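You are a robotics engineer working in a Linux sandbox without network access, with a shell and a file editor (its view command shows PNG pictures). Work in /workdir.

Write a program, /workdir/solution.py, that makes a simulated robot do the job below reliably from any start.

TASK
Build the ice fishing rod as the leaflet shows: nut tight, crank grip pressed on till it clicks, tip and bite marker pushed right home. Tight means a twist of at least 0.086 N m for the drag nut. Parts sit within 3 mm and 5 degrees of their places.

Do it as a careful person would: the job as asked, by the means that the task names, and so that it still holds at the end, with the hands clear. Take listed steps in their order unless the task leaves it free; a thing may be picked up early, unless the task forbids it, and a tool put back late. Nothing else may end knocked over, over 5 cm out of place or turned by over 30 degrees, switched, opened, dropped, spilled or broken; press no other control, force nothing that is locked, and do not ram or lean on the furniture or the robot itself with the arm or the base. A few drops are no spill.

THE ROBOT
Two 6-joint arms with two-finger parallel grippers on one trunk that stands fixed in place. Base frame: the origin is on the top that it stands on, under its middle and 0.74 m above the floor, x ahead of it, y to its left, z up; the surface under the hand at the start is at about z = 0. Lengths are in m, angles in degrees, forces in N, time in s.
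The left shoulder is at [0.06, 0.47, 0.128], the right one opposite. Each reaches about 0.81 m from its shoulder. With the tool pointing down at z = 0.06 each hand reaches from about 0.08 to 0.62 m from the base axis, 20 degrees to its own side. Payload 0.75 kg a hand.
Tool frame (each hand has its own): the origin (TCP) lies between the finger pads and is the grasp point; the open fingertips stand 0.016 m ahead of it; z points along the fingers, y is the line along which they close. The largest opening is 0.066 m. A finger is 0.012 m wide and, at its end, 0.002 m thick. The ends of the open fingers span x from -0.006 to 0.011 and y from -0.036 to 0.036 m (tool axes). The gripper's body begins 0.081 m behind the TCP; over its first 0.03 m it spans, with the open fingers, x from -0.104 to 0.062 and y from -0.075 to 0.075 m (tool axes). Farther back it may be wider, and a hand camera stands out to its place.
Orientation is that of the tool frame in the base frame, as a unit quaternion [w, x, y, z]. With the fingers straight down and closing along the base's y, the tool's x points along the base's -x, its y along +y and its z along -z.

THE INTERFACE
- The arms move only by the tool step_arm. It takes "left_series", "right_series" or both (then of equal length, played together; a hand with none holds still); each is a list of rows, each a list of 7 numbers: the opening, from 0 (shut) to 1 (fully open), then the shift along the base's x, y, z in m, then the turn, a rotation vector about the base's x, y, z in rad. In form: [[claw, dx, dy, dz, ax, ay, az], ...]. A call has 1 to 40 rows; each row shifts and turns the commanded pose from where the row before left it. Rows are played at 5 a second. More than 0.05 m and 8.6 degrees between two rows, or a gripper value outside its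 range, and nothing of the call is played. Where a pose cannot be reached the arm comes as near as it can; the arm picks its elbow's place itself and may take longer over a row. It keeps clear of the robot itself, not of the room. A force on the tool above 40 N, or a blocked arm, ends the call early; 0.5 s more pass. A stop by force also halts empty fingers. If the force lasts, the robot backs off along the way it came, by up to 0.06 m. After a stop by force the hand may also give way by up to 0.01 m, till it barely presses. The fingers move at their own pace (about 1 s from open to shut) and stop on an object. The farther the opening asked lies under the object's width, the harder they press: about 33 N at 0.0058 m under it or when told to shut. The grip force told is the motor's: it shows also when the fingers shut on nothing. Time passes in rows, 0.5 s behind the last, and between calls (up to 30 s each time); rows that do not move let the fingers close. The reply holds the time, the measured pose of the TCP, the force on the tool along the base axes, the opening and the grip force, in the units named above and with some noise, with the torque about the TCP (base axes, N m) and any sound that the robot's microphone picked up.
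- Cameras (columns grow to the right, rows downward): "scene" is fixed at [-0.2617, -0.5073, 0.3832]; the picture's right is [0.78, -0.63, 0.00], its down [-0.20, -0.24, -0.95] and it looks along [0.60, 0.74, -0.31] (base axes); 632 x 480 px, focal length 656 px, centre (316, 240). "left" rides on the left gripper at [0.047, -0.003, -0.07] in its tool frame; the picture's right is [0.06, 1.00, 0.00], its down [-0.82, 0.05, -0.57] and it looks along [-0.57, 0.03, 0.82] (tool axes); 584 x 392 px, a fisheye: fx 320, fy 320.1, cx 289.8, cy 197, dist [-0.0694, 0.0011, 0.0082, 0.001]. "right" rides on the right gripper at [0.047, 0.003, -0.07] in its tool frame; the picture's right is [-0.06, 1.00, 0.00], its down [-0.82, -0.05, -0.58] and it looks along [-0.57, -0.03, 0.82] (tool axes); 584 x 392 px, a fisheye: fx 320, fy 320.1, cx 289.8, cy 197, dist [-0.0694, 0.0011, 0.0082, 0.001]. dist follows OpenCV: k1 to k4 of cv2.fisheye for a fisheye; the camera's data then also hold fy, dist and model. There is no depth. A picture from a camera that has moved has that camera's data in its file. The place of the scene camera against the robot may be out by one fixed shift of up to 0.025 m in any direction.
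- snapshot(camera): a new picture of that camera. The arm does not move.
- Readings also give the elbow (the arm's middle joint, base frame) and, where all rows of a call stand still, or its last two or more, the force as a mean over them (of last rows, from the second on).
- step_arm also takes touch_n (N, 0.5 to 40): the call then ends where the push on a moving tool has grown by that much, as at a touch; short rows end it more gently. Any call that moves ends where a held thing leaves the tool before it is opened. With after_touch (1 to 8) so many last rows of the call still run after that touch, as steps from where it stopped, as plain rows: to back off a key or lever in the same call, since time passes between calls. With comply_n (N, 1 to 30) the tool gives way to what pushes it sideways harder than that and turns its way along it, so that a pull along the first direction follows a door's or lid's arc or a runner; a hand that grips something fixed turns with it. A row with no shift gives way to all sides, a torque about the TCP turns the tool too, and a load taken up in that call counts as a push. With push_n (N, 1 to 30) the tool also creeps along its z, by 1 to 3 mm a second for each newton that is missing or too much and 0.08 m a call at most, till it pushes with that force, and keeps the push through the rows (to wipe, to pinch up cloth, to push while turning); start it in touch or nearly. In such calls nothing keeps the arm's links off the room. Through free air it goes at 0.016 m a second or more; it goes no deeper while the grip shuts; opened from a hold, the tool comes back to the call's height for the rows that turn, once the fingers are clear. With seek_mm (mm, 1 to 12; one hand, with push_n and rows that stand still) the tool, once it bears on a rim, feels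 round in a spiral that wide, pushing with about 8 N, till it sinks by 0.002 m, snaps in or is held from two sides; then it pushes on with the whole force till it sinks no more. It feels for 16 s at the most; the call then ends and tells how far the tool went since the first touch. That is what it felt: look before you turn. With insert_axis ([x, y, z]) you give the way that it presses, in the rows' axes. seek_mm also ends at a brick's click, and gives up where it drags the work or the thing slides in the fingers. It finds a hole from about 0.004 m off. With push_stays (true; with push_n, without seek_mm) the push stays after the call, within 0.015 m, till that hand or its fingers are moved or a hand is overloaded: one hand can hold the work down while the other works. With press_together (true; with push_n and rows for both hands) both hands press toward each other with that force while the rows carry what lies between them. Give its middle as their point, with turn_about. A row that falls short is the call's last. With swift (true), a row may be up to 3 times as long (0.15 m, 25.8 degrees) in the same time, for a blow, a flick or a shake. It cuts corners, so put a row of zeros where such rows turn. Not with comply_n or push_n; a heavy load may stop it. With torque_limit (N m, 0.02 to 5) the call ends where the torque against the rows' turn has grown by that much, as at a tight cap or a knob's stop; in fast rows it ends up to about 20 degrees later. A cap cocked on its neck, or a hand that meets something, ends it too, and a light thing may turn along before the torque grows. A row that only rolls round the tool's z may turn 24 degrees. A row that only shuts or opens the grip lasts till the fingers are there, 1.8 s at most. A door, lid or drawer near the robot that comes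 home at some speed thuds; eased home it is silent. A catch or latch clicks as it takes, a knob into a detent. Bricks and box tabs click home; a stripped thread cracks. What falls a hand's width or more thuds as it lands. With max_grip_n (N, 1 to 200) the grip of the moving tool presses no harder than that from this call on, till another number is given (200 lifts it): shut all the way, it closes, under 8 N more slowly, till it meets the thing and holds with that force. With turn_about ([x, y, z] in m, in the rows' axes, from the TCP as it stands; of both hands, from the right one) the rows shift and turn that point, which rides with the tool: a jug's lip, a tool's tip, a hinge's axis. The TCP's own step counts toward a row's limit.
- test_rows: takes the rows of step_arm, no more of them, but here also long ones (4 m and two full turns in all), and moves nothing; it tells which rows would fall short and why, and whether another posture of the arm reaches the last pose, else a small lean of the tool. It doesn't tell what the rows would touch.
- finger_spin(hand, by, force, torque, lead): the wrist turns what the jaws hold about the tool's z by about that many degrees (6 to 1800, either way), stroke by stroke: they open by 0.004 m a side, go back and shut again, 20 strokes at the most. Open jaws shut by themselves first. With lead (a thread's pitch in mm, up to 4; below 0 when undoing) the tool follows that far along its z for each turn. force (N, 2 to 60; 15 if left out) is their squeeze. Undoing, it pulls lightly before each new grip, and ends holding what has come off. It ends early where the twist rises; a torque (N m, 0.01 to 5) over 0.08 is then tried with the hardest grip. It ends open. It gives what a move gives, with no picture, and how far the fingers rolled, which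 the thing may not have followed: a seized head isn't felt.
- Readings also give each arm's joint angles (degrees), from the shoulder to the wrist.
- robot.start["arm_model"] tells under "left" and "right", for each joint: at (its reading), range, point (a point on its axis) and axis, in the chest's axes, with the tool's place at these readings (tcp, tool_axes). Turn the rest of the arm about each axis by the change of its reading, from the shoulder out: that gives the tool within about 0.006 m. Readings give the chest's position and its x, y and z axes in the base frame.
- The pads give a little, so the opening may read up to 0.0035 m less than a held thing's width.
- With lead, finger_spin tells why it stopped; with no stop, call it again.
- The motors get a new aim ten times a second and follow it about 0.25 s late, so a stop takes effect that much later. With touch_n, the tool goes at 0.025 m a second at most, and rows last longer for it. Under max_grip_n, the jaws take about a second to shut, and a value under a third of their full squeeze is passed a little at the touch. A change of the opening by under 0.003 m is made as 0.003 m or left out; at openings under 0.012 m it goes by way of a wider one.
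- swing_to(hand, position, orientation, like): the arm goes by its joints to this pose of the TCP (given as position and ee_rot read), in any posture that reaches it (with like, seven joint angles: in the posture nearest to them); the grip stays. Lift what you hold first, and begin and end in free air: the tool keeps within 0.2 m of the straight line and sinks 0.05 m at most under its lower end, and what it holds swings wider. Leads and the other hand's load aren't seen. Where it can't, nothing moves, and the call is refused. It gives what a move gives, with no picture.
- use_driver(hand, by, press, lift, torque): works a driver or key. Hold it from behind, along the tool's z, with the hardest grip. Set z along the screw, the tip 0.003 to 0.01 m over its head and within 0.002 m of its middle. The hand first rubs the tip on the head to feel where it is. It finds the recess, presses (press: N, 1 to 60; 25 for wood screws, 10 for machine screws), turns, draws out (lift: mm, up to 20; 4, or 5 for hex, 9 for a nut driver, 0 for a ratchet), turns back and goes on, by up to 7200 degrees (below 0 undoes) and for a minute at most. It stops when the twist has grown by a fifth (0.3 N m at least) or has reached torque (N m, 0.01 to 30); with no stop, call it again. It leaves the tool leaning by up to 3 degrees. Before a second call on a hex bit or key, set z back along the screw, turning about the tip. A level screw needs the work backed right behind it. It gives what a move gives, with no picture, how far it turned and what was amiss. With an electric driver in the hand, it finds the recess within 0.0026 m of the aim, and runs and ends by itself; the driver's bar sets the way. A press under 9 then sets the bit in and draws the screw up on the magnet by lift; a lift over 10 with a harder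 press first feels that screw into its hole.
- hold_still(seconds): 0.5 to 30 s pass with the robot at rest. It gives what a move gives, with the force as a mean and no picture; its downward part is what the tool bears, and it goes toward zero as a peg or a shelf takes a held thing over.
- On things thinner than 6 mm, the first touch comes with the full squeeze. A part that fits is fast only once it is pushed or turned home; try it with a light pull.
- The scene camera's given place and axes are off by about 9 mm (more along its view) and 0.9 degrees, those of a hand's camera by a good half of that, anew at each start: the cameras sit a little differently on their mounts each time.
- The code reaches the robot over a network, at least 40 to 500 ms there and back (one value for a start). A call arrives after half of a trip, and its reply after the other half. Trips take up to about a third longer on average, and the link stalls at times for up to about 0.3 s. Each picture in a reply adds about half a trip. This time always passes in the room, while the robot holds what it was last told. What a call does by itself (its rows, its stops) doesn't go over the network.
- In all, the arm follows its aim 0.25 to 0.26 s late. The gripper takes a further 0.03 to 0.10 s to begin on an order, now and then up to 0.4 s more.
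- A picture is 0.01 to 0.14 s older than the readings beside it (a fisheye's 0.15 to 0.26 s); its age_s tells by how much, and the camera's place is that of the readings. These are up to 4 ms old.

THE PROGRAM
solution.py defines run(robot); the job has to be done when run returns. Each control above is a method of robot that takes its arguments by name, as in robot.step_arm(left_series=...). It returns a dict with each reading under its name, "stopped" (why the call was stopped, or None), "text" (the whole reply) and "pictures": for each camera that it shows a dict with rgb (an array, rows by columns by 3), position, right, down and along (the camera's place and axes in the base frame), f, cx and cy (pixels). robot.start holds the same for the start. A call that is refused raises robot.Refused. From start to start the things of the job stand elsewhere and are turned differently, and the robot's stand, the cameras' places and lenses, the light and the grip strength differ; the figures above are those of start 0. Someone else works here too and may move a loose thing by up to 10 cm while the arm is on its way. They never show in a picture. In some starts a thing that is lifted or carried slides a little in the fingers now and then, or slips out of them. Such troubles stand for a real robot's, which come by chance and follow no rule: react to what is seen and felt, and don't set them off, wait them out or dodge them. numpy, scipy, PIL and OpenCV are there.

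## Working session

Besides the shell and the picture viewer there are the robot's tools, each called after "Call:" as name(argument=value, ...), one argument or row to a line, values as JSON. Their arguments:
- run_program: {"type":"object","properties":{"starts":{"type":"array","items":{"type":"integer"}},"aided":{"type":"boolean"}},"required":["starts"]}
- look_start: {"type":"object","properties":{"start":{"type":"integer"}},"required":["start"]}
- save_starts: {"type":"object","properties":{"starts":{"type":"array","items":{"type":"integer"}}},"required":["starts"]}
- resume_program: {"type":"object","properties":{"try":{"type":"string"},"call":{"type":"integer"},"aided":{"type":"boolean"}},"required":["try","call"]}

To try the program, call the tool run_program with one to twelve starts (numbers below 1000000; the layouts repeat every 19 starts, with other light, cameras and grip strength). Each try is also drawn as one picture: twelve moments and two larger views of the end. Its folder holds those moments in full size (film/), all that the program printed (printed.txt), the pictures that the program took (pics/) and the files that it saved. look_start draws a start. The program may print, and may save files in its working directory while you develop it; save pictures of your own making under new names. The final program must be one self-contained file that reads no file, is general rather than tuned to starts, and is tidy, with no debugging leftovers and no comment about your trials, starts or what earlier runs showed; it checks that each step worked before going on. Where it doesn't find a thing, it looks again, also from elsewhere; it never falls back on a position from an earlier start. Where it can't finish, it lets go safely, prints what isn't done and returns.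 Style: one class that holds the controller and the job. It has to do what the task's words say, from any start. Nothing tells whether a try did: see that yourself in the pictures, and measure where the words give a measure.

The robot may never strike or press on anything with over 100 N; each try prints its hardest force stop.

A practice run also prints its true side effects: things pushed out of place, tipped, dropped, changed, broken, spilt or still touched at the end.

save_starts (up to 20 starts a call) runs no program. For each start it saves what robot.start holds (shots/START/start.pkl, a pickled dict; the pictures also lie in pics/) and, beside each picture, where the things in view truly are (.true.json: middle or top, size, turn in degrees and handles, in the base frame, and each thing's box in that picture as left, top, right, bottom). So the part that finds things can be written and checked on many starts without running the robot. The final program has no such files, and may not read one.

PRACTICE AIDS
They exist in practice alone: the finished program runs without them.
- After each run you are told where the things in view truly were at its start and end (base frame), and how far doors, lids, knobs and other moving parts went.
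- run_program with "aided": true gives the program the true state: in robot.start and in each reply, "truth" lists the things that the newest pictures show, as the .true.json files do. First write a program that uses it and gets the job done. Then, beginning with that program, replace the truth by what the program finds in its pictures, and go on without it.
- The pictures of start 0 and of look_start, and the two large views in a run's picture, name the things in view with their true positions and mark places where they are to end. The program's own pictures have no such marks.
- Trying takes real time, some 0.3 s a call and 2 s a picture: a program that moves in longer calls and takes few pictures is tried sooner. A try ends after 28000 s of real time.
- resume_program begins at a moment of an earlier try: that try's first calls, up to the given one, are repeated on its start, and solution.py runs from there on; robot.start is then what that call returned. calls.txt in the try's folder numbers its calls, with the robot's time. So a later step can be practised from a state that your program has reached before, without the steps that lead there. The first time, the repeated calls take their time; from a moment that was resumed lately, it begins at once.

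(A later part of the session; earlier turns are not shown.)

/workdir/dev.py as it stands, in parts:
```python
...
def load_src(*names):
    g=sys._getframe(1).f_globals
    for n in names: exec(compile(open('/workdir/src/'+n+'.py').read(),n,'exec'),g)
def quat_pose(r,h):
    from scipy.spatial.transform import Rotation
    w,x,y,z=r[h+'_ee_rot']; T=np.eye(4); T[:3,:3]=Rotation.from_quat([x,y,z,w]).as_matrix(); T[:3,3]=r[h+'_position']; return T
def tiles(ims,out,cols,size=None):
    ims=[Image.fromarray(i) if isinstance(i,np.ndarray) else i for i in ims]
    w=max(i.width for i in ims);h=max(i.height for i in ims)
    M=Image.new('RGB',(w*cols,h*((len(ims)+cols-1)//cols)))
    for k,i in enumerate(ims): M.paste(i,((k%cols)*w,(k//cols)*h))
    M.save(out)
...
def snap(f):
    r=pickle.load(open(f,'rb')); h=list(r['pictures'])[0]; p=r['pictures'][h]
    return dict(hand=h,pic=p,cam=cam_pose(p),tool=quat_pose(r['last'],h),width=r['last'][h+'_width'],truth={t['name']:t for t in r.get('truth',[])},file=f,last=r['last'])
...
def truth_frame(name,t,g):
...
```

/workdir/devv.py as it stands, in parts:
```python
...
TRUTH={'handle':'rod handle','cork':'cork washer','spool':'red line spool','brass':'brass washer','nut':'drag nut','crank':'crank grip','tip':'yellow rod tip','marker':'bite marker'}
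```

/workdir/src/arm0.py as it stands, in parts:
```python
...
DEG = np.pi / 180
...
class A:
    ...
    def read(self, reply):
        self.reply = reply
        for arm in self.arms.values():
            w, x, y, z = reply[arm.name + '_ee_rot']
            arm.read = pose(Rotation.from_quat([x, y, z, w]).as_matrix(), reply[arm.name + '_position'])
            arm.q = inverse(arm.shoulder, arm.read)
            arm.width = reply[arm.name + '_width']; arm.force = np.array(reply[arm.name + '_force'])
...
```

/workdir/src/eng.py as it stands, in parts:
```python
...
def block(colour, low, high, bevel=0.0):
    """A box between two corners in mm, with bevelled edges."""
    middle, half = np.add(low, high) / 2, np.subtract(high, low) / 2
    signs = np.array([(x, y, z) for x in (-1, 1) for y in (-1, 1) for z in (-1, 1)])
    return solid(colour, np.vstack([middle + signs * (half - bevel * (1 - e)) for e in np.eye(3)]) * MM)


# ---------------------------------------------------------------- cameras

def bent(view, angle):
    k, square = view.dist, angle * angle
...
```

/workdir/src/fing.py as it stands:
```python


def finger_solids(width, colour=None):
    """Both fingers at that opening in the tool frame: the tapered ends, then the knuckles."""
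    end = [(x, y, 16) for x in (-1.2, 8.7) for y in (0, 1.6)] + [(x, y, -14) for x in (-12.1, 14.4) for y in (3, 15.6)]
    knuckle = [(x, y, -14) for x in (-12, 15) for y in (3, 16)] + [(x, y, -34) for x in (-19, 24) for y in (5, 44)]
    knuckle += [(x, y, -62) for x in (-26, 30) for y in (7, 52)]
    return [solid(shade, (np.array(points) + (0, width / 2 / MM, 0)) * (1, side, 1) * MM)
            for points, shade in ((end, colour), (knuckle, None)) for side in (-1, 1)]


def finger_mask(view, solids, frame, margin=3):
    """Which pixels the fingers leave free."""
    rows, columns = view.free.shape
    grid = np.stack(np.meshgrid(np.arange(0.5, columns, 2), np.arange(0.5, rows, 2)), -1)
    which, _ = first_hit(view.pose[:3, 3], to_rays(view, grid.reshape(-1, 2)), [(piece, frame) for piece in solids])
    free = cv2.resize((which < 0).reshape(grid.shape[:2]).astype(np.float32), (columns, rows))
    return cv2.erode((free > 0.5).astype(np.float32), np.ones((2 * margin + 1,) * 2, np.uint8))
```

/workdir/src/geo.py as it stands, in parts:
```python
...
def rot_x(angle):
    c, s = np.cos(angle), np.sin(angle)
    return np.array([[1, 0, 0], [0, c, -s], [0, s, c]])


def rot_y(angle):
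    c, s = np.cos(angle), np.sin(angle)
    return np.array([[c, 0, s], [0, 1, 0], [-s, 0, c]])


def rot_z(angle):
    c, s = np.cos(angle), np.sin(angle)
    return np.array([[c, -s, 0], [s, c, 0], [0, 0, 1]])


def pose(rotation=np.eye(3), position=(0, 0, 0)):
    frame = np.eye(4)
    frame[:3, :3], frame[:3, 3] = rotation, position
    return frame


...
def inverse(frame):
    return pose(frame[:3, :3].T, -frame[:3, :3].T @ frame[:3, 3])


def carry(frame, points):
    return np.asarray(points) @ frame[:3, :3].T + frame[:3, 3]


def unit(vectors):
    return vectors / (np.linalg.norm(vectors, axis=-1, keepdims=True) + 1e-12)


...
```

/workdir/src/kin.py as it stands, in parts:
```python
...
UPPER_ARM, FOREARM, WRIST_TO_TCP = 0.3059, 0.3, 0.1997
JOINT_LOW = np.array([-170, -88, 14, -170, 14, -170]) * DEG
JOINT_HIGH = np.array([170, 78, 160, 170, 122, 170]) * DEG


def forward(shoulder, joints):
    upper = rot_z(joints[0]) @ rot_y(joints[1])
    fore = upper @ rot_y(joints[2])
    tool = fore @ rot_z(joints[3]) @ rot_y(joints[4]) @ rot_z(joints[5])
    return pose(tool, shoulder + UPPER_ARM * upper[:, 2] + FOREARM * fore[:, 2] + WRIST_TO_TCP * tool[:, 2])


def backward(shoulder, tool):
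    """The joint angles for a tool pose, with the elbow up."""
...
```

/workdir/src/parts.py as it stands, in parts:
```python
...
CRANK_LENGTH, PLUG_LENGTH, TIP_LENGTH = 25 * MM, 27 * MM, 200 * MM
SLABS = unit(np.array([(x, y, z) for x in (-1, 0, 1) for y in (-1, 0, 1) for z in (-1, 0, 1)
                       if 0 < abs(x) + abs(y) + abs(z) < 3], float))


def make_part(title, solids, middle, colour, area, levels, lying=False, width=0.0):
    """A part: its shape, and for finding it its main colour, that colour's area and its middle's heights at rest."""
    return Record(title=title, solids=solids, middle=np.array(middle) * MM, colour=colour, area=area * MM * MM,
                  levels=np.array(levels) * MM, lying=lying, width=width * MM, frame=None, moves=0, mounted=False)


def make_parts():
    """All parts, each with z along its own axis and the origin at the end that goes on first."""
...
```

```bash
cd /workdir; cat dev.py devv.py t_det.py; cat solution.py | tail -120
```

```text
import pickle,glob,sys,json,time
import numpy as np, cv2
from PIL import Image, ImageDraw
np.set_printoptions(suppress=True,linewidth=200,precision=3)
def load_src(*names):
    g=sys._getframe(1).f_globals
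    for n in names: exec(compile(open('/workdir/src/'+n+'.py').read(),n,'exec'),g)
def quat_pose(r,h):
    from scipy.spatial.transform import Rotation
    w,x,y,z=r[h+'_ee_rot']; T=np.eye(4); T[:3,:3]=Rotation.from_quat([x,y,z,w]).as_matrix(); T[:3,3]=r[h+'_position']; return T
def tiles(ims,out,cols,size=None):
    ims=[Image.fromarray(i) if isinstance(i,np.ndarray) else i for i in ims]
    w=max(i.width for i in ims);h=max(i.height for i in ims)
    M=Image.new('RGB',(w*cols,h*((len(ims)+cols-1)//cols)))
    for k,i in enumerate(ims): M.paste(i,((k%cols)*w,(k//cols)*h))
    M.save(out)
def cam_pose(p):
    from scipy.spatial.transform import Rotation
    T=np.eye(4); T[:3,:3]=Rotation.from_matrix(np.array([p['right'],p['down'],p['along']]).T).as_matrix(); T[:3,3]=p['position']; return T
def snap(f):
    r=pickle.load(open(f,'rb')); h=list(r['pictures'])[0]; p=r['pictures'][h]
    return dict(hand=h,pic=p,cam=cam_pose(p),tool=quat_pose(r['last'],h),width=r['last'][h+'_width'],truth={t['name']:t for t in r.get('truth',[])},file=f,last=r['last'])
def overlay(pic,results,size=440,label='',pad=12,box=None):
    P=np.vstack([r.marks.pixels for r in results if hasattr(r,'marks')] or [np.array([[0,0],[583,391]])]) if box is None else np.array(box,float)
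    c=(P.min(0)+P.max(0))/2; h=(P.max(0)-P.min(0)).max()/2+pad; s=size/(2*h)
    M=np.array([[s,0,size/2-s*c[0]],[0,s,size/2-s*c[1]]])
    im=cv2.warpAffine((255*(pic['rgb']/255.)**0.8).astype(np.uint8),M,(size,size),flags=cv2.INTER_CUBIC)
    for r in results:
        if not hasattr(r,'marks'): continue
        for p,w in zip(r.marks.pixels,r.support):
            q=s*(p-c)+size/2
            cv2.circle(im,(int(q[0]*16),int(q[1]*16)),16,(0,255,255) if w>0.4 else (255,0,255),-1,cv2.LINE_AA,4)
    im=np.ascontiguousarray(im[::-1,::-1])
    cv2.putText(im,label,(3,12),cv2.FONT_HERSHEY_SIMPLEX,0.42,(0,0,0),3); cv2.putText(im,label,(3,12),cv2.FONT_HERSHEY_SIMPLEX,0.42,(255,255,0),1)
    return im
def truth_frame(name,t,g):
    rot_z,rot_y,pose,DEG=g['rot_z'],g['rot_y'],g['pose'],g['DEG']
    c=np.array(t['centre']); R=rot_z(t['yaw']*DEG); z0=t['foot_top_z'][0]
    if name=='rod handle': return pose(R,(c+R@[0.033,0,0])*[1,1,0])
    if name=='yellow rod tip': return pose(R@rot_y(np.pi/2),c-R@[0.1,0,0])
    if name=='bite marker': return pose(R@rot_y(np.pi/2),c-R@[0.029,0,0])
    if name=='crank grip': R=R@rot_y(-t['tilt']*DEG); return pose(R,c-R@[0,0,0.0125])
    if name in('tip rest','parts board'): z0=0
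    return pose(R,[c[0],c[1],z0])
from dev import *
import os
load_src('geo','eng','pal','fit','fing')
_mount={}
def calibrate(s):
    given=inverse(s['tool'])@s['cam']; v=make_view(s['pic'],given)
    part=Record(solids=finger_solids(s['width'],'black'),middle=given[:3,3]); best=None
    for along in (-0.012,0,0.012):
        r=fit(v,part,pose(position=along*given[:3,2]),np.eye(4),firm(7*MM,0.4*DEG,0.4*DEG),reaches=(35,25,12,6,3,2,2))
        if best is None or r.score>best.score: best=r
    return inverse(best.frame)@given,best
def mount(f):
    run=os.path.dirname(f); hand='left' if '_left' in f else 'right'
    if (run,hand) not in _mount:
        c=run+'/mount_'+hand+'.npy'
        if not os.path.exists(c):
            m,b=calibrate(snap(sorted(glob.glob(run+'/snap*_'+hand+'*.pkl'))[0])); np.save(c,m); print(c,b.score,m[:3,3])
        _mount[run,hand]=np.load(c)
    return _mount[run,hand]
def view_of(f):
    s=snap(f); v=make_view(s['pic'],s['tool']@mount(f)); v.free=v.free*finger_mask(v,finger_solids(s['width']),s['tool']); return s,v
load_src('kin','parts')
TRUTH={'handle':'rod handle','cork':'cork washer','spool':'red line spool','brass':'brass washer','nut':'drag nut','crank':'crank grip','tip':'yellow rod tip','marker':'bite marker'}
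from devv import *
parts=make_parts(); pat=sys.argv[1]; keys=sys.argv[2:] or list(parts)
res={k:{} for k in keys}; false={k:[] for k in keys}; t0=time.time(); ims=[]; good=[]
for f in sorted(glob.glob(pat)):
    s,v=view_of(f); run=f.split('/')[1][9:]
    for k in keys:
        p=parts[k]; t=s['truth'].get(TRUTH[k]); res[k].setdefault(run,[])
        tf=None if t is None else truth_frame(TRUTH[k],t,globals())
        R=[fit_resting(v,p,g,12) for g in blob_guesses(v,p)]
        ok=[r for r in R if tf is not None and np.linalg.norm(difference(r.frame,tf,p.middle)[:3])<0.055 and (k not in('handle','tip','marker') or abs(wrap(yaw_of(p,r.frame)-yaw_of(p,tf)))<.3)]
        if ok: r=max(ok,key=lambda r:r.merit); res[k][run].append(r.merit); (good.append(overlay(s["pic"],[r],200,k+run+" %.2f"%r.merit,pad=20)) if hasattr(r,"marks") else 0)
        for r in R:
            if not any(r is o for o in ok) and r.merit>0.3:
                false[k].append((run,round(float(r.merit),2),(carry(r.frame,p.middle)*100).round().astype(int).tolist())); ims.append(overlay(s['pic'],[r],200,k+run+' %.2f'%r.merit,pad=25))
for k in keys:
    print(k,' | '.join(r+':'+','.join('%d'%(100*m) for m in sorted(l)[::-1][:3]) for r,l in res[k].items())); print('   false',sorted(false[k],key=lambda x:-x[1])[:6])
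print(time.time()-t0)
tiles((good[:0]+ims)[:36],"/tmp/a.png",9)
        for arm in self.arms.values():
            w, x, y, z = reply[arm.name + '_ee_rot']
            arm.read = pose(Rotation.from_quat([x, y, z, w]).as_matrix(), reply[arm.name + '_position'])
            arm.q = inverse(arm.shoulder, arm.read)
            arm.width = reply[arm.name + '_width']; arm.force = np.array(reply[arm.name + '_force'])
    def friction(self, q):
        reach = UPPER_ARM * np.sin(q[1]) + FOREARM * np.sin(q[1] + q[2])
        return np.array([0.17, 0.28 + 1.85 * reach, 0.5, 0.1, 0.24, 0.2]) * DEG
    def play_rows(self, arm, aims, **options):
        rows, at = [], arm.aim
        for aim in aims:
            shift, rot = aim[:3, 3] - at[:3, 3], turn_vector(aim[:3, :3] @ at[:3, :3].T)
            n = int(max(np.linalg.norm(shift) / 0.048, np.linalg.norm(rot) / (8.4 * DEG))) + 1
            rows += [[arm.grip, *(shift / n).tolist(), *(rot / n).tolist()]] * n
            at = aim
        for k in range(0, len(rows), 40):
            self.read(self.robot.step_arm(**{arm.name + '_series': rows[k:k + 40]}, **options)); self.calls+=1
            extra=[l for l in self.reply['text'].split('\n') if not l.startswith(('t:','left_','right_','chest','left joints','right joints'))]
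            if extra or self.reply['stopped']: print('!!',self.reply['stopped'],extra)
        arm.aim = at
        arm.lead = inverse(arm.shoulder, at) - arm.q
    def follow(self, arm, path, **options):
        aims, last, lead, way = [], arm.q, arm.lead.copy(), np.zeros(6)
        for q in path:
            moving = np.abs(q - last) > 0.025 * DEG
            way = np.where(moving, np.sign(q - last), way)
            lead = np.where(way != 0, arm.play[:, 0] + way * (self.friction(q) + arm.play[:, 1]), lead)
            aims.append(forward(arm.shoulder, q + lead)); last = np.where(moving, q, last)
        start = arm.q
        self.play_rows(arm, aims, **options)
        travel = np.abs(arm.q - start)
        arm.play_cov[:, 0, 0] += (0.012 * travel[:3].max() + 0.03 * DEG) ** 2
        arm.play_cov[:, 1, 1] += (0.002 * travel[:3].max()) ** 2
        for j in np.flatnonzero(way):
            h = np.array([1, way[j]]); P = arm.play_cov[j]
            gain = P @ h / (h @ P @ h + (0.07 * DEG + 0.005 * travel[j]) ** 2)
            arm.play[j] += gain * (arm.lead[j] - way[j] * self.friction(arm.q)[j] - h @ arm.play[j])
            arm.play_cov[j] = P - np.outer(gain, h @ P)
    def line(self, arm, start, goal, step=0.03):
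        q0, q1 = inverse(arm.shoulder, start), inverse(arm.shoulder, goal)
        n = int(max(np.linalg.norm(goal[:3, 3] - start[:3, 3]) / step, np.abs(q1 - q0).max() / (8 * DEG))) + 1
        path = []
        for s in np.arange(1, n + 1) / n:
            T = forward(arm.shoulder, q0 + s * (q1 - q0))
            T[:3, 3] = start[:3, 3] + s * (goal[:3, 3] - start[:3, 3])
            q = inverse(arm.shoulder, T)
            path.append(q if reachable(q) else q0 + s * (q1 - q0))
        return path
    def error(self, arm, goal):
        return goal[:3, 3] - arm.read[:3, 3], turn_vector(goal[:3, :3] @ arm.read[:3, :3].T)
    def move(self, arm, goal, tol=None, step=0.03, verbose=False):
        self.follow(arm, self.line(arm, arm.read, goal, step))
        for k in range(8):
            shift, rot = self.error(arm, goal)
            if verbose: print('   ',k,(shift*1000).round(1),(rot/DEG).round(2))
            if tol is None or (np.hypot(*shift[:2]) < tol and abs(shift[2]) < 3 * tol and np.linalg.norm(rot) < 0.6 * DEG): return k
            if np.linalg.norm(rot) < 0.5 * DEG:
                J = np.array([forward(arm.shoulder, arm.q + 1e-4 * e)[:3, 3] - forward(arm.shoulder, arm.q)[:3, 3] for e in np.eye(6)[:3]]).T / 1e-4
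                self.follow(arm, [arm.q + np.r_[np.linalg.solve(J, shift), 0, 0, 0]])
            else:
                self.follow(arm, [inverse(arm.shoulder, goal)])
        return 8
    def jaws(self, arm, width, **o):
        arm.grip = float(np.clip(width / FULL_OPENING, 0, 1)); self.play_rows(arm, [arm.aim], **o)
    def snap(self, arm, tag=''):
        self.read(self.robot.hold_still(seconds=0.5))
        r=self.robot.snapshot(camera=arm.name); r['last']=self.reply; r['tag']=tag
        pickle.dump(r,open(f'snap{self.n:03d}_{arm.name}{tag}.pkl','wb')); self.n+=1
        return r
import json,os,re
def tool(p, yaw, lean=0.0, side=0.0):
    # yaw: direction of the camera's side; lean>0 tips the camera's side down
    return pose(rot_z(yaw) @ np.diag([1.,-1,-1]) @ rot_y(-lean) @ rot_x(side), p)
def run(robot):
    a=A(robot); L,R=a.arms['left'],a.arms['right']; truth={}
    pickle.dump(robot.start,open('start.pkl','wb'))
    def note(r):
        t=r.get('truth') or []
        if isinstance(t,dict): t=t.get('things',[])
        for x in t: truth[x['name']]=x
    note(robot.start)
    def snap(arm,tag): note(a.snap(arm,tag))
    def go(arm,T):
        q=inverse(arm.shoulder,T)
        if not reachable(q): print('unreachable',(q/DEG).round()); return False
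        a.move(arm,T,step=0.045); return True
    park={'left':tool((0.25,0.42,0.24),np.pi),'right':tool((0.25,-0.42,0.24),np.pi)}
    def safe(arm,T):
        up=arm.read.copy(); up[2,3]=max(up[2,3],0.13); 
        if arm.read[2,3]<0.12: go(arm,up)
        U=T.copy(); U[2,3]=max(U[2,3],0.13)
        if reachable(inverse(arm.shoulder,U)) and T[2,3]<0.12: go(arm,U)
        return go(arm,T)
    def close(arm,name,z):
        if name not in truth: print('no',name); return
        for k,(h,back) in enumerate(((0.085,0.015),(0.04,0.0))):
            t=truth[name]; p=np.array(t['centre']); best=None
            if name=='rod handle': p=p+0.027*np.array([np.cos(t['yaw']*DEG),np.sin(t['yaw']*DEG),0])
            if name=='yellow rod tip': p=p-0.05*np.array([np.cos(t['yaw']*DEG),np.sin(t['yaw']*DEG),0])
            p[2]=z+h
            yaws=[t['yaw']*DEG+np.pi,t['yaw']*DEG] if name in('rod handle','yellow rod tip','bite marker','crank grip') else np.arange(-100,101,20)*DEG
            for yaw in yaws:
                for lean in (0,10,-10,20,-20):
                  for side in (0,10,-10,20,-20):
                    T=tool(p-back*np.array([np.cos(yaw),np.sin(yaw),0]),yaw,lean*DEG,side*DEG); q=inverse(arm.shoulder,T)
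                    if not (reachable(q) and q[2]>25*DEG and abs(q[5])<165*DEG): continue
                    pts=np.array([[-.104,.03,-.081],[-.104,-.03,-.081],[.062,.03,-.081],[.062,-.03,-.081],[0,.075,-.081],[0,-.075,-.081]])@T[:3,:3].T+T[:3,3]
                    c=abs(lean)+abs(side)+1000*max(0,pts[:,0].max()-max(0.38,p[0]+0.066))+1000*max(0,0.09-np.hypot(pts[:,0],pts[:,1]).min())+abs(q[5])*3+ (0 if yaw==yaws[0] or len(yaws)>2 else 15)
                    if best is None or c<best[0]: best=(c,T)
            if best is None: print('no pose',name); return
            (safe if k==0 else go)(arm,best[1]); snap(arm,'_'+name.replace(' ','')+str(k))
    for arm,other,y in ((L,R,0.24),(R,L,-0.14)):
        go(other,park[other.name]) if other.read[2,3]>0.12 else safe(other,park[other.name])
        for x,lean in ((0.17,-12),(0.27,0),(0.33,22)):
            safe(arm,tool((x,y,0.25),np.pi,lean*DEG)); snap(arm,'_survey')
        for name,z in (('rod handle',0.025),('cork washer',0.02),('brass washer',0.02),('drag nut',0.012),('crank grip',0.01),('red line spool',0.015),('yellow rod tip',0.02),('bite marker',0.02)):
            if name in truth:
                mine=(truth[name]['centre'][1]>0.0) if name not in('yellow rod tip','bite marker','red line spool') else truth[name]['centre'][1]>0.1
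                if mine==(arm is L): close(arm,name,z)
    safe(R,park['right'])
```

```bash
cd /workdir; ls start0/pics runs/008_start0 | head -70; cat runs/008_start0/printed.txt | head -30; cat start0/pics/000_scene.true.json 2>/dev/null | head -60; ls shots/0 shots/0/pics
```

```text
runs/008_start0:
calls.txt
film
film.png
mount_left.npy
mount_right.npy
pics
printed.txt
snap000_left_survey.pkl
snap001_left_survey.pkl
snap002_left_survey.pkl
snap003_left_rodhandle0.pkl
snap004_left_rodhandle1.pkl
snap005_left_corkwasher0.pkl
snap006_left_corkwasher1.pkl
snap007_left_brasswasher0.pkl
snap008_left_brasswasher1.pkl
snap009_left_dragnut0.pkl
snap010_left_dragnut1.pkl
snap011_left_crankgrip0.pkl
snap012_left_crankgrip1.pkl
snap013_right_survey.pkl
snap014_right_survey.pkl
snap015_right_survey.pkl
snap016_right_redlinespool0.pkl
snap017_right_redlinespool1.pkl
snap018_right_yellowrodtip0.pkl
snap019_right_yellowrodtip1.pkl
snap020_right_bitemarker0.pkl
snap021_right_bitemarker1.pkl
solution.py
start.pkl

start0/pics:
000_left.json
000_left.png
000_right.json
000_right.png
000_scene.json
000_scene.png
shots/0:
pics
start.pkl

shots/0/pics:
000_left.json
000_left.png
000_left.true.json
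000_right.json
000_right.png
000_right.true.json
000_scene.json
000_scene.png
000_scene.true.json
```

View /workdir/start0/pics/000_scene.png

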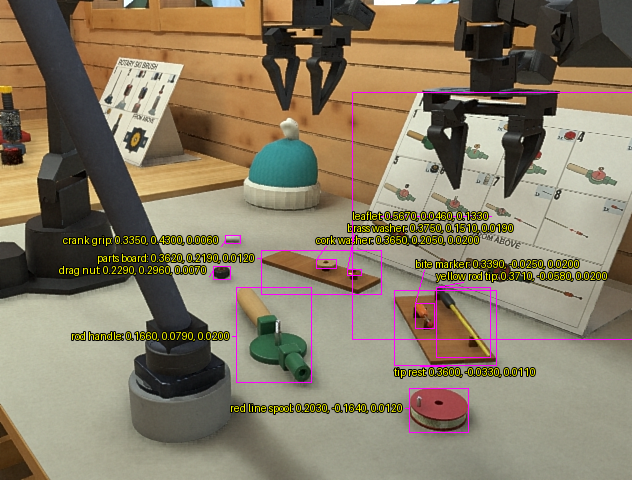

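View /workdir/start0/pics/000_left.png

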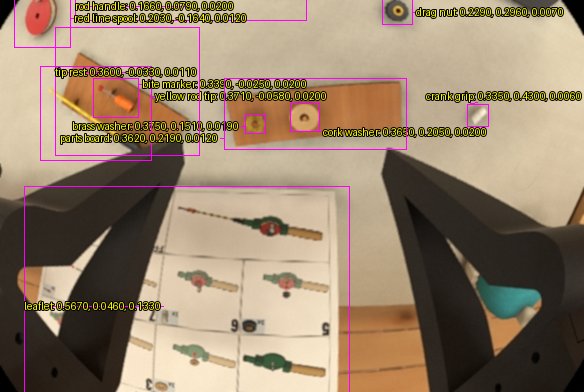

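```bash
cd /workdir; cat > m2.py <<'E'
from dev import *
fs=sorted(glob.glob('runs/008_start0/snap*1.pkl'))
ims=[np.ascontiguousarray(snap(f)['pic']['rgb'][::-1,::-1]) for f in fs if 'survey' not in f]
tiles(ims,'/tmp/a.png',3)
E
python m2.py; cat shots/0/pics/000_scene.true.json | tr -d ' \n' | head -c 3000; ls pics
```

```text
{"time_s":0.0,"things":[{"name":"rodhandle","centre":[0.166,0.079,0.02],"size":[0.234,0.07,0.04],"yaw":-108.0,"tilt":0,"foot_top_z":[0.0,0.041],"box":[236,287,311,382]},{"name":"corkwasher","centre":[0.365,0.205,0.02],"size":[0.032,0.032,0.003],"yaw":-79.0,"tilt":0,"foot_top_z":[0.018,0.021],"box":[316,259,336,268]},{"name":"redlinespool","centre":[0.203,-0.164,0.012],"size":[0.058,0.058,0.024],"yaw":157.0,"tilt":0,"foot_top_z":[0.0,0.025],"box":[409,388,468,432]},{"name":"brasswasher","centre":[0.375,0.151,0.019],"size":[0.022,0.022,0.002],"yaw":-79.0,"tilt":0,"foot_top_z":[0.018,0.02],"box":[347,269,361,275]},{"name":"yellowrodtip","centre":[0.371,-0.058,0.02],"size":[0.2,0.014,0.014],"yaw":-123.0,"tilt":9,"foot_top_z":[0.012,0.028],"box":[436,287,490,357]},{"name":"bitemarker","centre":[0.339,-0.025,0.02],"size":[0.058,0.011,0.011],"yaw":-123.0,"tilt":0,"foot_top_z":[0.015,0.026],"box":[415,303,434,328]},{"name":"dragnut","centre":[0.229,0.296,0.007],"size":[0.025,0.025,0.014],"yaw":-95.0,"tilt":0,"foot_top_z":[0.0,0.014],"box":[213,266,230,279]},{"name":"crankgrip","centre":[0.335,0.43,0.006],"size":[0.013,0.013,0.025],"yaw":140.0,"tilt":89,"foot_top_z":[0.0,0.013],"box":[225,235,240,243]},{"name":"tiprest","centre":[0.36,-0.033,0.011],"size":[0.19,0.08,0.021],"yaw":-123.0,"tilt":0,"foot_top_z":[0.0,0.021],"box":[394,290,496,365]},{"name":"partsboard","centre":[0.362,0.219,0.012],"size":[0.2,0.06,0.024],"yaw":-79.0,"tilt":0,"foot_top_z":[0.0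,0.024],"box":[261,250,381,294]},{"name":"leaflet","centre":[0.567,0.046,0.133],"size":[0.42,0.193,0.265],"yaw":-88.0,"tilt":0,"foot_top_z":[0.0,0.265],"box":[352,92,632,339]}]}
```

View /tmp/a.png

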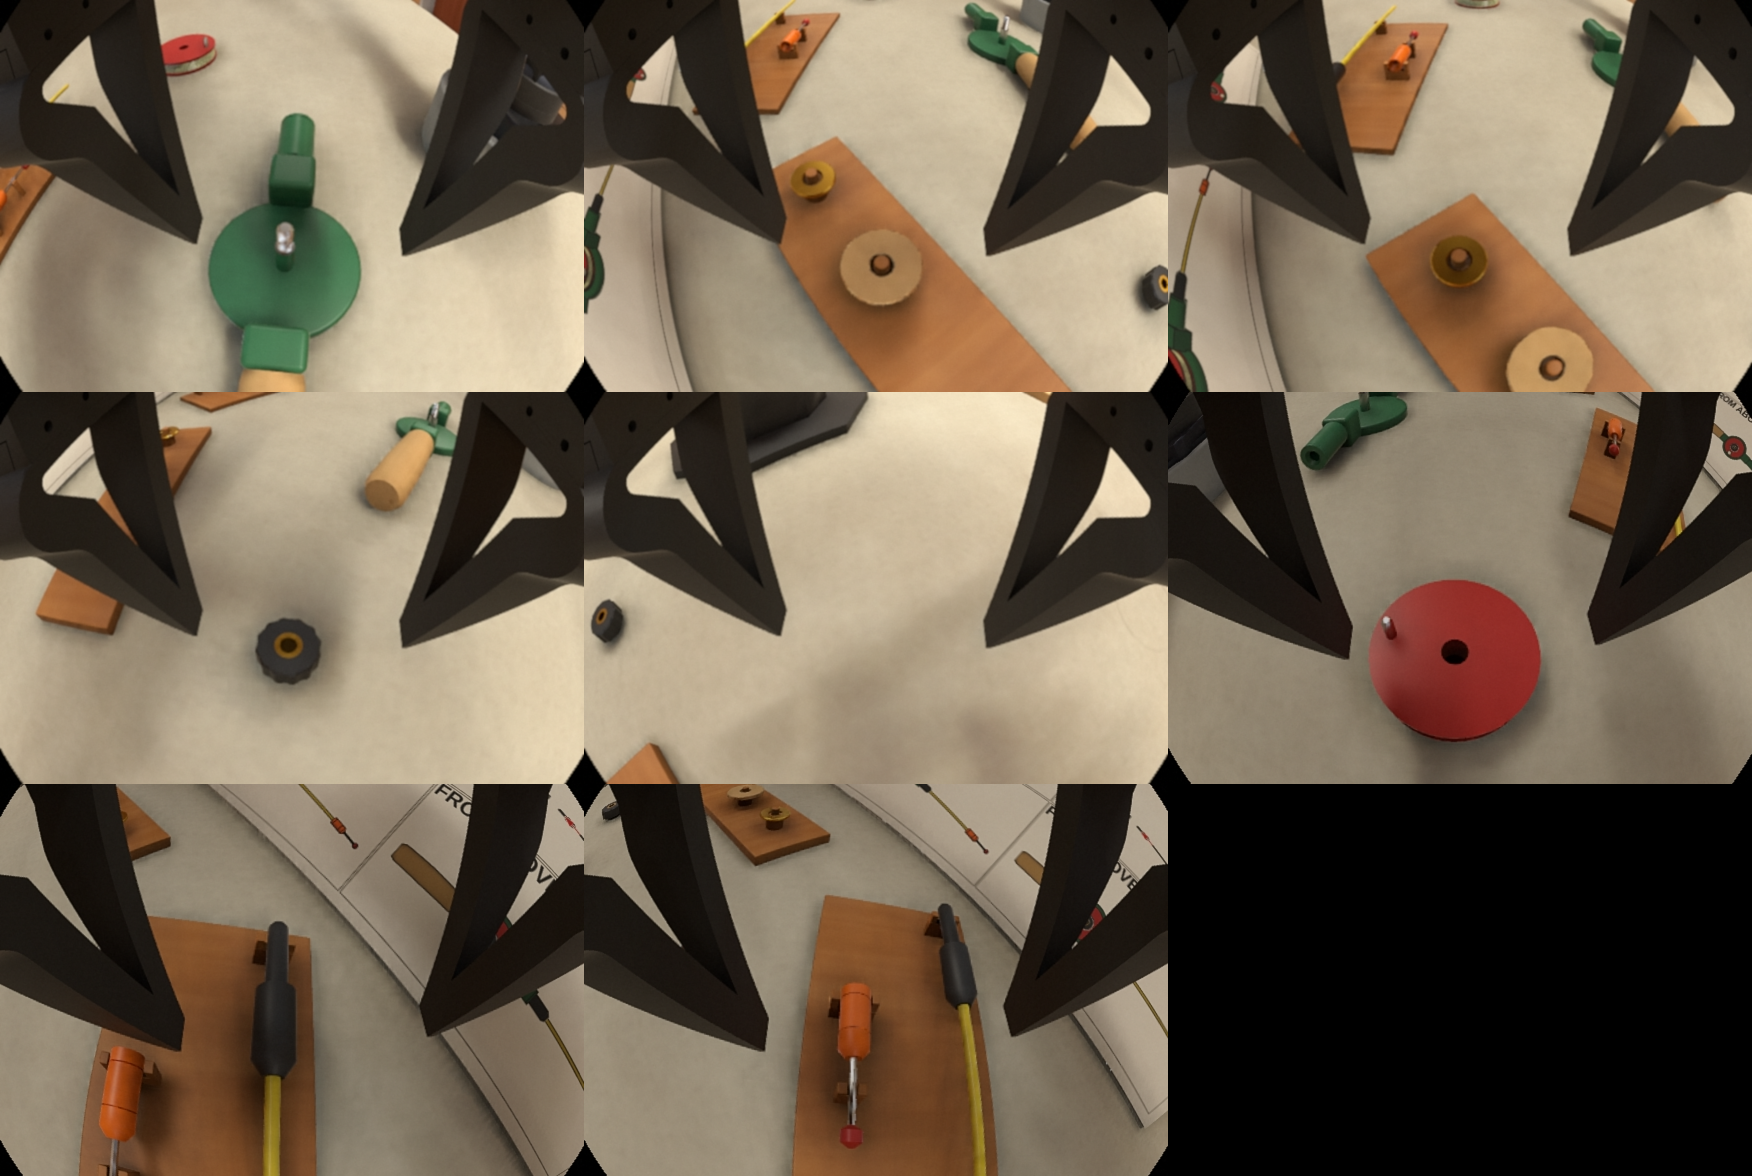

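```bash
cd /workdir; python - <<'E'
import pickle,numpy as np
from dev import *
for s in range(19):
    T={}
    for c in ('scene','left','right'):
        for t in json.load(open(f'shots/{s}/pics/000_{c}.true.json'))['things']: T[t['name']]=t
    print(s,' '.join('%s(%d,%d|%d)'%(n.split()[-1][:5] if n!='tip rest' else 'rest',t['centre'][0]*100,t['centre'][1]*100,t['yaw']) for n,t in sorted(T.items()) if n not in('brass washer','cork washer','bite marker','tip rest')))
r=pickle.load(open('shots/0/start.pkl','rb')); print(r.keys()); print(r['arm_model']['left'])
print({k:(v if k!='rgb' else v.shape) for k,v in r['pictures']['left'].items()})
E
```

```text
0 grip(33,43|140) nut(22,29|-95) leafl(56,4|-88) board(36,21|-79) spool(20,-16|157) handl(16,7|-108) tip(37,-5|-123)
1 grip(16,34|77) nut(28,28|32) leafl(54,16|-88) board(38,21|-85) spool(20,-10|-161) handl(24,12|-72) hat(57,54|-75) tip(36,-13|-90)
2 jar(63,-72|-127) grip(31,48|168) nut(38,45|111) lure(62,-32|-101) leafl(55,16|-99) board(35,39|-91) spool(12,0|159) handl(17,24|-58) hat(56,64|-75) tip(33,0|-70)
3 grip(28,22|-165) nut(39,20|-44) leafl(51,-7|-87) board(32,15|-90) spool(12,-23|-177) handl(17,6|-116) hat(52,44|-75) tip(28,-23|-126)
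4 grip(39,40|-156) nut(51,24|121) leafl(60,-3|-99) board(41,24|-91) spool(21,-9|-46) handl(25,25|-114) tip(39,-3|-107)
5 jar(63,-82|-127) grip(51,33|-168) nut(36,33|-96) lure(62,-42|-101) board(35,30|-96) spool(18,-5|90) handl(17,19|-79) hat(56,54|-75) tip(36,-6|-100)
6 jar(68,-77|-127) grip(37,34|108) nut(30,25|119) lure(67,-37|-101) leafl(59,15|-86) board(43,21|-92) spool(21,3|-156) handl(21,29|-87) hat(62,59|-75) tip(44,-5|-94)
7 grip(51,16|-152) nut(33,9|-139) lure(67,-52|-101) leafl(58,-16|-85) board(41,16|-93) spool(6,-17|-95) handl(18,0|46) tip(39,-15|-99)
8 grip(33,46|160) nut(26,33|32) leafl(63,19|-89) board(43,28|-67) spool(25,-9|74) handl(20,21|6) hat(62,64|-75) tip(44,3|-78)
9 grip(34,33|-179) nut(40,16|-89) leafl(56,1|-88) board(40,13|-89) spool(15,-3|69) handl(18,15|126) hat(62,44|-75) tip(37,-9|-64)
10 grip(39,27|-98) nut(32,25|-96) lure(62,-56|-101) leafl(55,-19|-86) board(36,4|-96) spool(10,-28|18) handl(12,-1|-107) hat(57,39|-75) tip(31,-21|-93)
11 grip(55,40|12) nut(37,22|-179) leafl(63,9|-90) board(37,38|-116) spool(31,-20|-43) handl(26,10|-148) tip(47,1|-83)
12 grip(47,39|-7) nut(43,21|2) leafl(57,10|-88) board(35,28|-86) spool(26,-11|-97) handl(10,17|128) hat(57,59|-75) tip(33,3|-103)
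13 grip(29,27|-84) nut(44,13|-59) lure(67,-52|-101) leafl(62,-12|-92) board(33,8|-120) spool(33,-18|124) handl(13,-19|168) tip(45,-16|-93)
14 grip(43,24|131) nut(44,11|92) leafl(62,2|-87) board(37,23|-87) spool(19,-14|-74) handl(19,16|-77) tip(44,-1|-64)
15 grip(34,36|4) nut(43,9|-150) leafl(64,5|-91) board(39,30|-94) spool(30,15|83) handl(16,12|101) hat(62,54|-75) tip(48,-10|-90)
16 grip(42,31|81) nut(46,17|-75) leafl(56,-7|-89) board(35,17|-84) spool(20,-24|-168) handl(15,16|148) tip(38,-13|-74)
17 grip(39,29|176) nut(28,17|-132) leafl(62,-13|-85) board(42,14|-86) spool(3,-16|-95) handl(26,-15|-88) tip(45,-9|-96)
18 grip(49,39|-29) nut(45,28|-26) leafl(62,7|-85) board(37,30|-100) spool(20,-13|-71) handl(20,13|10) hat(62,59|-75) tip(45,2|-71)
dict_keys(['stopped', 'text', 't', 'left_position', 'left_ee_rot', 'left_force', 'left_torque', 'left_width', 'left_gripper_force', 'left_joint angles', 'left_elbow', 'right_position', 'right_ee_rot', 'right_force', 'right_torque', 'right_width', 'right_gripper_force', 'right_joint angles', 'right_elbow', 'chest position', 'chest axes', 'pictures', 'arm_model'])
{'at': [49.58, 4.23, 0.0, 75.55, -0.02, 100.98, 49.51], 'range': [[-175.0, 175.0], [-104.0, 70.0], [0.0, 0.0], [2.0, 178.0], [-175.0, 175.0], [-105.0, 126.0], [-175.0, 175.0]], 'point': [[0.06, 0.47, -0.048], [0.06, 0.47, 0.0], [0.06, 0.47, 0.0], [0.1129, 0.4079, 0.2948], [0.2405, 0.2581, 0.3303], [0.3043, 0.1832, 0.348], [0.3034, 0.1842, 0.2433]], 'axis': [[0.0, 0.0, -1.0], [0.7613, 0.6484, 0.0], [0.0, 0.0, 0.0], [0.7613, 0.6484, 0.0], [-0.6381, 0.7493, -0.1774], [0.7613, 0.6484, 0.0004], [0.0084, -0.0104, 0.9999]], 'slides': [False, False, False, False, False, False, False], 'tcp': [0.3027, 0.1852, 0.1483], 'tool_axes': [[-1.0, 0.0003, 0.0076], [0.0004, 0.9999, 0.0104], [-0.0076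, 0.0104, -0.9999]]}
{'position': array([0.256, 0.181, 0.346]), 'right': array([-0.06 ,  0.998,  0.01 ]), 'down': array([0.821, 0.044, 0.57 ]), 'along': array([ 0.568,  0.043, -0.822]), 'f': 320.0, 'cx': 289.8, 'cy': 197.0, 'fy': 320.1, 'dist': array([-0.069,  0.001,  0.008,  0.001]), 'model': 'fisheye', 'age_s': 0.2, 'rgb': (392, 584, 3)}
```

```bash
cd /workdir; python - <<'E'
from devv import *
parts=make_parts()
for s in range(19):
    T={}
    for c in ('scene','left','right'):
        for t in json.load(open(f'shots/{s}/pics/000_{c}.true.json'))['things']: T[t['name']]=t
    if 'leaflet' not in T: continue
    L=T['leaflet']; R=rot_z(L['yaw']*DEG); c=np.array(L['centre'])
    ends=[c+R@[k*0.21,-0.0965,0] for k in(-1,1)]
    kit=max(carry(truth_frame(TRUTH[k],T[TRUTH[k]],globals()),np.vstack([p.points for p in parts[k].solids]))[:,0].max() for k in('cork','brass','tip','marker'))
    b=T['parts board']; Rb=rot_z(b['yaw']*DEG); r=T['tip rest']; Rr=rot_z(r['yaw']*DEG)
    ck=np.array(T['cork washer']['centre']); br=np.array(T['brass washer']['centre'])
    print(s,'leaflet foot',np.round(ends[0][:2],3),np.round(ends[1][:2],3),'kit',round(kit,3),'margin',round(min(e[0] for e in ends)-kit,3), 'cork,brass in board',((ck-b['centre'])@Rb*1000)[:2].round(),((br-b['centre'])@Rb*1000)[:2].round(),'tip,marker in rest',((np.array(T['yellow rod tip']['centre'])-r['centre'])@Rr*1000)[:2].round(),((np.array(T['bite marker']['centre'])-r['centre'])@Rr*1000)[:2].round())
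E
```

```text
0 leaflet foot [0.463 0.253] [ 0.478 -0.167] kit 0.428 margin 0.035 cork,brass in board [14.  0.] [69. -0.] tip,marker in rest [15. 23.] [  5. -22.]
1 leaflet foot [0.445 0.372] [ 0.46  -0.048] kit 0.406 margin 0.039 cork,brass in board [15. -0.] [70. -0.] tip,marker in rest [15. 22.] [  4. -22.]Traceback (most recent call last):
  File "<stdin>", line 11, in <module>
KeyError: 'tip rest'
```

```bash
cd /workdir; python - <<'E'
from devv import *
parts=make_parts()
for s in range(19):
    T={}
    for c in ('scene','left','right'):
        for t in json.load(open(f'shots/{s}/pics/000_{c}.true.json'))['things']: T[t['name']]=t
    if 'leaflet' not in T: continue
    L=T['leaflet']; R=rot_z(L['yaw']*DEG); c=np.array(L['centre'])
    ends=[c+R@[k*0.21,-0.0965,0] for k in(-1,1)]
    kit={k:round(float(carry(truth_frame(TRUTH[k],T[TRUTH[k]],globals()),parts[k].middle)[0]),3) for k in('cork','brass','tip','marker') if TRUTH[k] in T}
    print(s,'leaflet foot',np.round(ends[0][:2],3),np.round(ends[1][:2],3),kit,'margin',round(min(e[0] for e in ends)-max(kit.values()),3))
E
```

```text
0 leaflet foot [0.463 0.253] [ 0.478 -0.167] {'cork': 0.365, 'brass': 0.375, 'tip': 0.403, 'marker': 0.348} margin 0.06
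1 leaflet foot [0.445 0.372] [ 0.46  -0.048] {'cork': 0.39, 'brass': 0.395, 'tip': 0.364, 'marker': 0.32} margin 0.05
2 leaflet foot [0.496 0.391] [ 0.43  -0.024] {'cork': 0.359, 'brass': 0.358, 'tip': 0.318, 'marker': 0.288} margin 0.071
3 leaflet foot [0.411 0.126] [ 0.433 -0.294] {'cork': 0.32, 'brass': 0.32, 'tip': 0.315, 'marker': 0.261} margin 0.091
4 leaflet foot [0.54  0.184] [ 0.474 -0.231] {'cork': 0.417, 'brass': 0.416, 'tip': 0.416, 'marker': 0.365} margin 0.057
6 leaflet foot [0.487 0.362] [ 0.516 -0.057] {'cork': 0.435, 'brass': 0.433, 'tip': 0.451, 'marker': 0.405} margin 0.036
7 leaflet foot [0.469 0.033] [ 0.505 -0.386] {'cork': 0.41, 'brass': 0.407, 'tip': 0.401, 'marker': 0.353} margin 0.059
8 leaflet foot [0.532 0.407] [ 0.539 -0.013] {'cork': 0.441, 'brass': 0.463, 'tip': 0.43, 'marker': 0.393} margin 0.069
9 leaflet foot [0.466 0.221] [ 0.481 -0.199] {'cork': 0.401, 'brass': 0.402, 'tip': 0.347, 'marker': 0.32} margin 0.064
10 leaflet foot [0.444 0.013] [ 0.473 -0.406] {'cork': 0.36, 'brass': 0.354, 'tip': 0.32, 'marker': 0.274} margin 0.084
11 leaflet foot [0.54  0.308] [ 0.54  -0.112] {'cork': 0.372, 'brass': 0.348, 'tip': 0.472, 'marker': 0.431} margin 0.068
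12 leaflet foot [0.473 0.315] [ 0.488 -0.105] {'cork': 0.357, 'brass': 0.361, 'tip': 0.352, 'marker': 0.302} margin 0.112
13 leaflet foot [0.539 0.09 ] [ 0.524 -0.33 ] {'cork': 0.322, 'brass': 0.294, 'tip': 0.46, 'marker': 0.415} margin 0.064
14 leaflet foot [0.516 0.228] [ 0.538 -0.192] {'cork': 0.371, 'brass': 0.374, 'tip': 0.42, 'marker': 0.393} margin 0.096
15 leaflet foot [0.55  0.262] [ 0.543 -0.158] {'cork': 0.393, 'brass': 0.389, 'tip': 0.485, 'marker': 0.441} margin 0.058
16 leaflet foot [0.461 0.135] [ 0.468 -0.285] {'cork': 0.359, 'brass': 0.365, 'tip': 0.365, 'marker': 0.331} margin 0.096
17 leaflet foot [0.507 0.07 ] [ 0.543 -0.349] {'cork': 0.421, 'brass': 0.425, 'tip': 0.457, 'marker': 0.41} margin 0.05
18 leaflet foot [0.514 0.273] [ 0.55  -0.146] {'cork': 0.368, 'brass': 0.359, 'tip': 0.436, 'marker': 0.405} margin 0.078
```

```bash
cd /workdir; python - <<'E'
import re
p=open('src/parts.py').read()
p=p.replace('''SLABS = unit(np.array([(x, y, z) for x in (-1, 0, 1) for y in (-1, 0, 1) for z in (-1, 0, 1)
                       if 0 < abs(x) + abs(y) + abs(z) < 3], float))
''','')
p=p.replace('''levels=np.array(levels) * MM, lying=lying, width=width * MM, frame=None, moves=0, mounted=False)''','''levels=np.array(levels) * MM, lying=lying, width=width * MM, skin=skin(solids),
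                  frame=None, carrier=None, home=None, touched=False)''')
open('src/parts.py','w').write(p)
e=open('src/eng.py').read()
e=e.replace('''

# ---------------------------------------------------------------- cameras''','''

def skin(solids, spacing=0.012):
    """Points along the edges of solids, about that far apart."""
    points = []
    for piece in solids:
        dense = np.vstack([np.linspace(*ends, int(np.linalg.norm(ends[1] - ends[0]) / spacing) + 2)
                           for ends in piece.points[piece.edges]])
        points.append(dense[np.unique((2 * dense / spacing).round(), axis=0, return_index=True)[1]])
    return np.vstack(points)


def distance_to(pieces, points, margins=0.0, limit=0.04):
    """The least distance from points to the (solid, frame) pieces beyond each point's margin, up to a limit."""
    margins = np.broadcast_to(margins, len(points))
    for piece, frame in pieces:
        near = np.linalg.norm(points - carry(frame, piece.middle), axis=1) < piece.radius + limit + margins
        if near.any():
            beyond = carry(inverse(frame), points[near]) @ piece.planes[:, :3].T + piece.planes[:, 3]
            limit = min(limit, (beyond.max(1) - margins[near]).min())
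    return limit


# ---------------------------------------------------------------- cameras''')
open('src/eng.py','w').write(e)
f=open('src/fing.py').read()
f=f.replace('''

def finger_mask''','''

def hand_shape(width):
    """The hand at that opening: its solids, points on them, and the room that each point is to keep."""
    fingers = finger_solids(width)
    body = [block(None, (-104, -75, -150), (62, 75, -81)), block(None, (30, -22, -100), (62, 22, -64)),
            block(None, (-45, -45, -230), (45, 45, -150))]
    groups = [(skin(fingers[:2], 0.005), MM), (skin(fingers[2:]), 4 * MM), (skin(body, 0.016), 8 * MM)]
    return Record(solids=fingers + body, points=np.vstack([points for points, _ in groups]),
                  margins=np.concatenate([np.full(len(points), margin) for points, margin in groups]))


def pointing(position, yaw, lean=0.0, side=0.0):
    """A tool pose with the fingers down and the camera toward the yaw; a positive lean dips the camera's side."""
    return pose(rot_z(yaw) @ np.diag([1.0, -1.0, -1.0]) @ rot_y(-lean) @ rot_x(side), position)


def finger_mask''')
f=f.replace('''

def finger_solids''','''

# ---------------------------------------------------------------- the hands

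OPENING = 0.066


def finger_solids''',1)
open('src/fing.py','w').write(f)
k=open('src/kin.py').read()
k=k.replace('''JOINT_HIGH = np.array([170, 78, 160, 170, 122, 170]) * DEG
''','''JOINT_HIGH = np.array([170, 68, 160, 170, 120, 168]) * DEG
STIFFNESS = np.array([130, 120, 210, 45, 85, 16])
ZERO_SPREAD = np.array([1.0, 0.7, 0.8, 2.5, 2.0, 2.5]) * DEG
SAG_SPREAD = np.array([0.15, 0.2, 0.2, 0.3, 0.3, 0.3]) * DEG
''')
k+='''

def slack(joints):
    """How far the joints stay from their limits."""
    return min((joints - JOINT_LOW).min(), (JOINT_HIGH - joints).min())


def friction(joints):
    """How far each joint trails its aim when it moves."""
    reach = UPPER_ARM * np.sin(joints[1]) + FOREARM * np.sin(joints[1] + joints[2])
    return np.array([0.17, 0.28 + 1.85 * reach, 0.5, 0.1, 0.24, 0.2]) * DEG


def straight(shoulder, start, goal, step):
    """Joint angles along a straight line between two tool poses, turning as the joints would."""
    first, last = backward(shoulder, start), backward(shoulder, goal)
    count = int(max(np.linalg.norm(goal[:3, 3] - start[:3, 3]) / step, np.abs(last - first).max() / (8 * DEG))) + 1
    path = []
    for share in np.arange(1, count + 1) / count:
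        even = first + share * (last - first)
        joints = backward(shoulder, pose(forward(shoulder, even)[:3, :3], start[:3, 3] + share * (goal - start)[:3, 3]))
        path.append(joints if slack(joints) > -4 * DEG and np.abs(joints - even).max() < 50 * DEG else even)
    return path
'''
open('src/kin.py','w').write(k)
E
python - <<'E'
import sys; sys.path.insert(0,'/workdir')
from dev import *
load_src('geo','eng','pal','fit','fing','kin','parts')
r=pickle.load(open('/workdir/shots/0/start.pkl','rb'))
for h in('left','right'):
    sh=np.array(r['chest position'])+r['arm_model'][h]['point'][1]
    print(backward(sh,quat_pose(r,h))/DEG, r[h+'_joint angles'], r[h+'_ee_rot'], r[h+'_position'])
for p in [(0.2,0,0.04),(0.5,0.2,0.02),(0.47,0.01,0.02),(0.2,-0.28,0.02),(0.165,0.34,0.02),(0.25,0.42,0.24),(0.27,0.24,0.25),(0.2,0.13,0.02)]:
    for h,sy in(('L',0.47),('R',-0.47)):
        print(p,h,(backward(np.array([0.06,sy,0.128]),pointing(p,np.pi))/DEG).round())
P=make_parts(); print({k:len(p.skin) for k,p in P.items()}, len(hand_shape(0.03).points))
E
```

```text
[-49.588  15.414  64.355   0.023 100.965 -49.584] [49.6, 4.2, 0.0, 75.6, 0.0, 101.0, 49.5] [-0.004, 0.0, 1.0, 0.005] [0.3026, 0.1853, 0.2764]
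[53.222 35.15  47.542  0.117 98.11  53.238] [53.2, 24.0, 0.0, 58.7, 0.1, 98.1, 53.1] [-0.005, 0.0, 1.0, -0.005] [0.3417, -0.0926, 0.2165]
(0.2, 0, 0.04) L [-73.  44.  68.   0.  69. -73.]
(0.2, 0, 0.04) R [73. 44. 68.  0. 69. 73.]
(0.5, 0.2, 0.02) L [-32.  50.  60.   0.  70. -32.]
(0.5, 0.2, 0.02) R [57. 83.  0.  0. 97. 57.]
(0.47, 0.01, 0.02) L [-48.  82.   0.   0.  98. -48.]
(0.47, 0.01, 0.02) R [49. 82.  0.  0. 98. 49.]
(0.2, -0.28, 0.02) L [-79.  83.   0.   0.  97. -79.]
(0.2, -0.28, 0.02) R [ 54.   5. 131.   0.  45.  54.]
(0.165, 0.34, 0.02) L [-51.  -9. 143.   0.  45. -51.]
(0.165, 0.34, 0.02) R [83. 84.  0.  0. 96. 83.]
(0.25, 0.42, 0.24) L [-15. -20. 105.   0.  94. -15.]
(0.25, 0.42, 0.24) R [ 78.  71.   0.   0. 109.  78.]
(0.27, 0.24, 0.25) L [-48.   2.  85.   0.  93. -48.]
(0.27, 0.24, 0.25) R [ 74.  67.   0.   0. 113.  74.]
(0.2, 0.13, 0.02) L [-68.  25. 103.   0.  52. -68.]
(0.2, 0.13, 0.02) R [77. 82.  0.  0. 98. 77.]
{'handle': 439, 'cork': 32, 'spool': 136, 'brass': 24, 'nut': 52, 'crank': 24, 'tip': 63, 'marker': 47} 414
```

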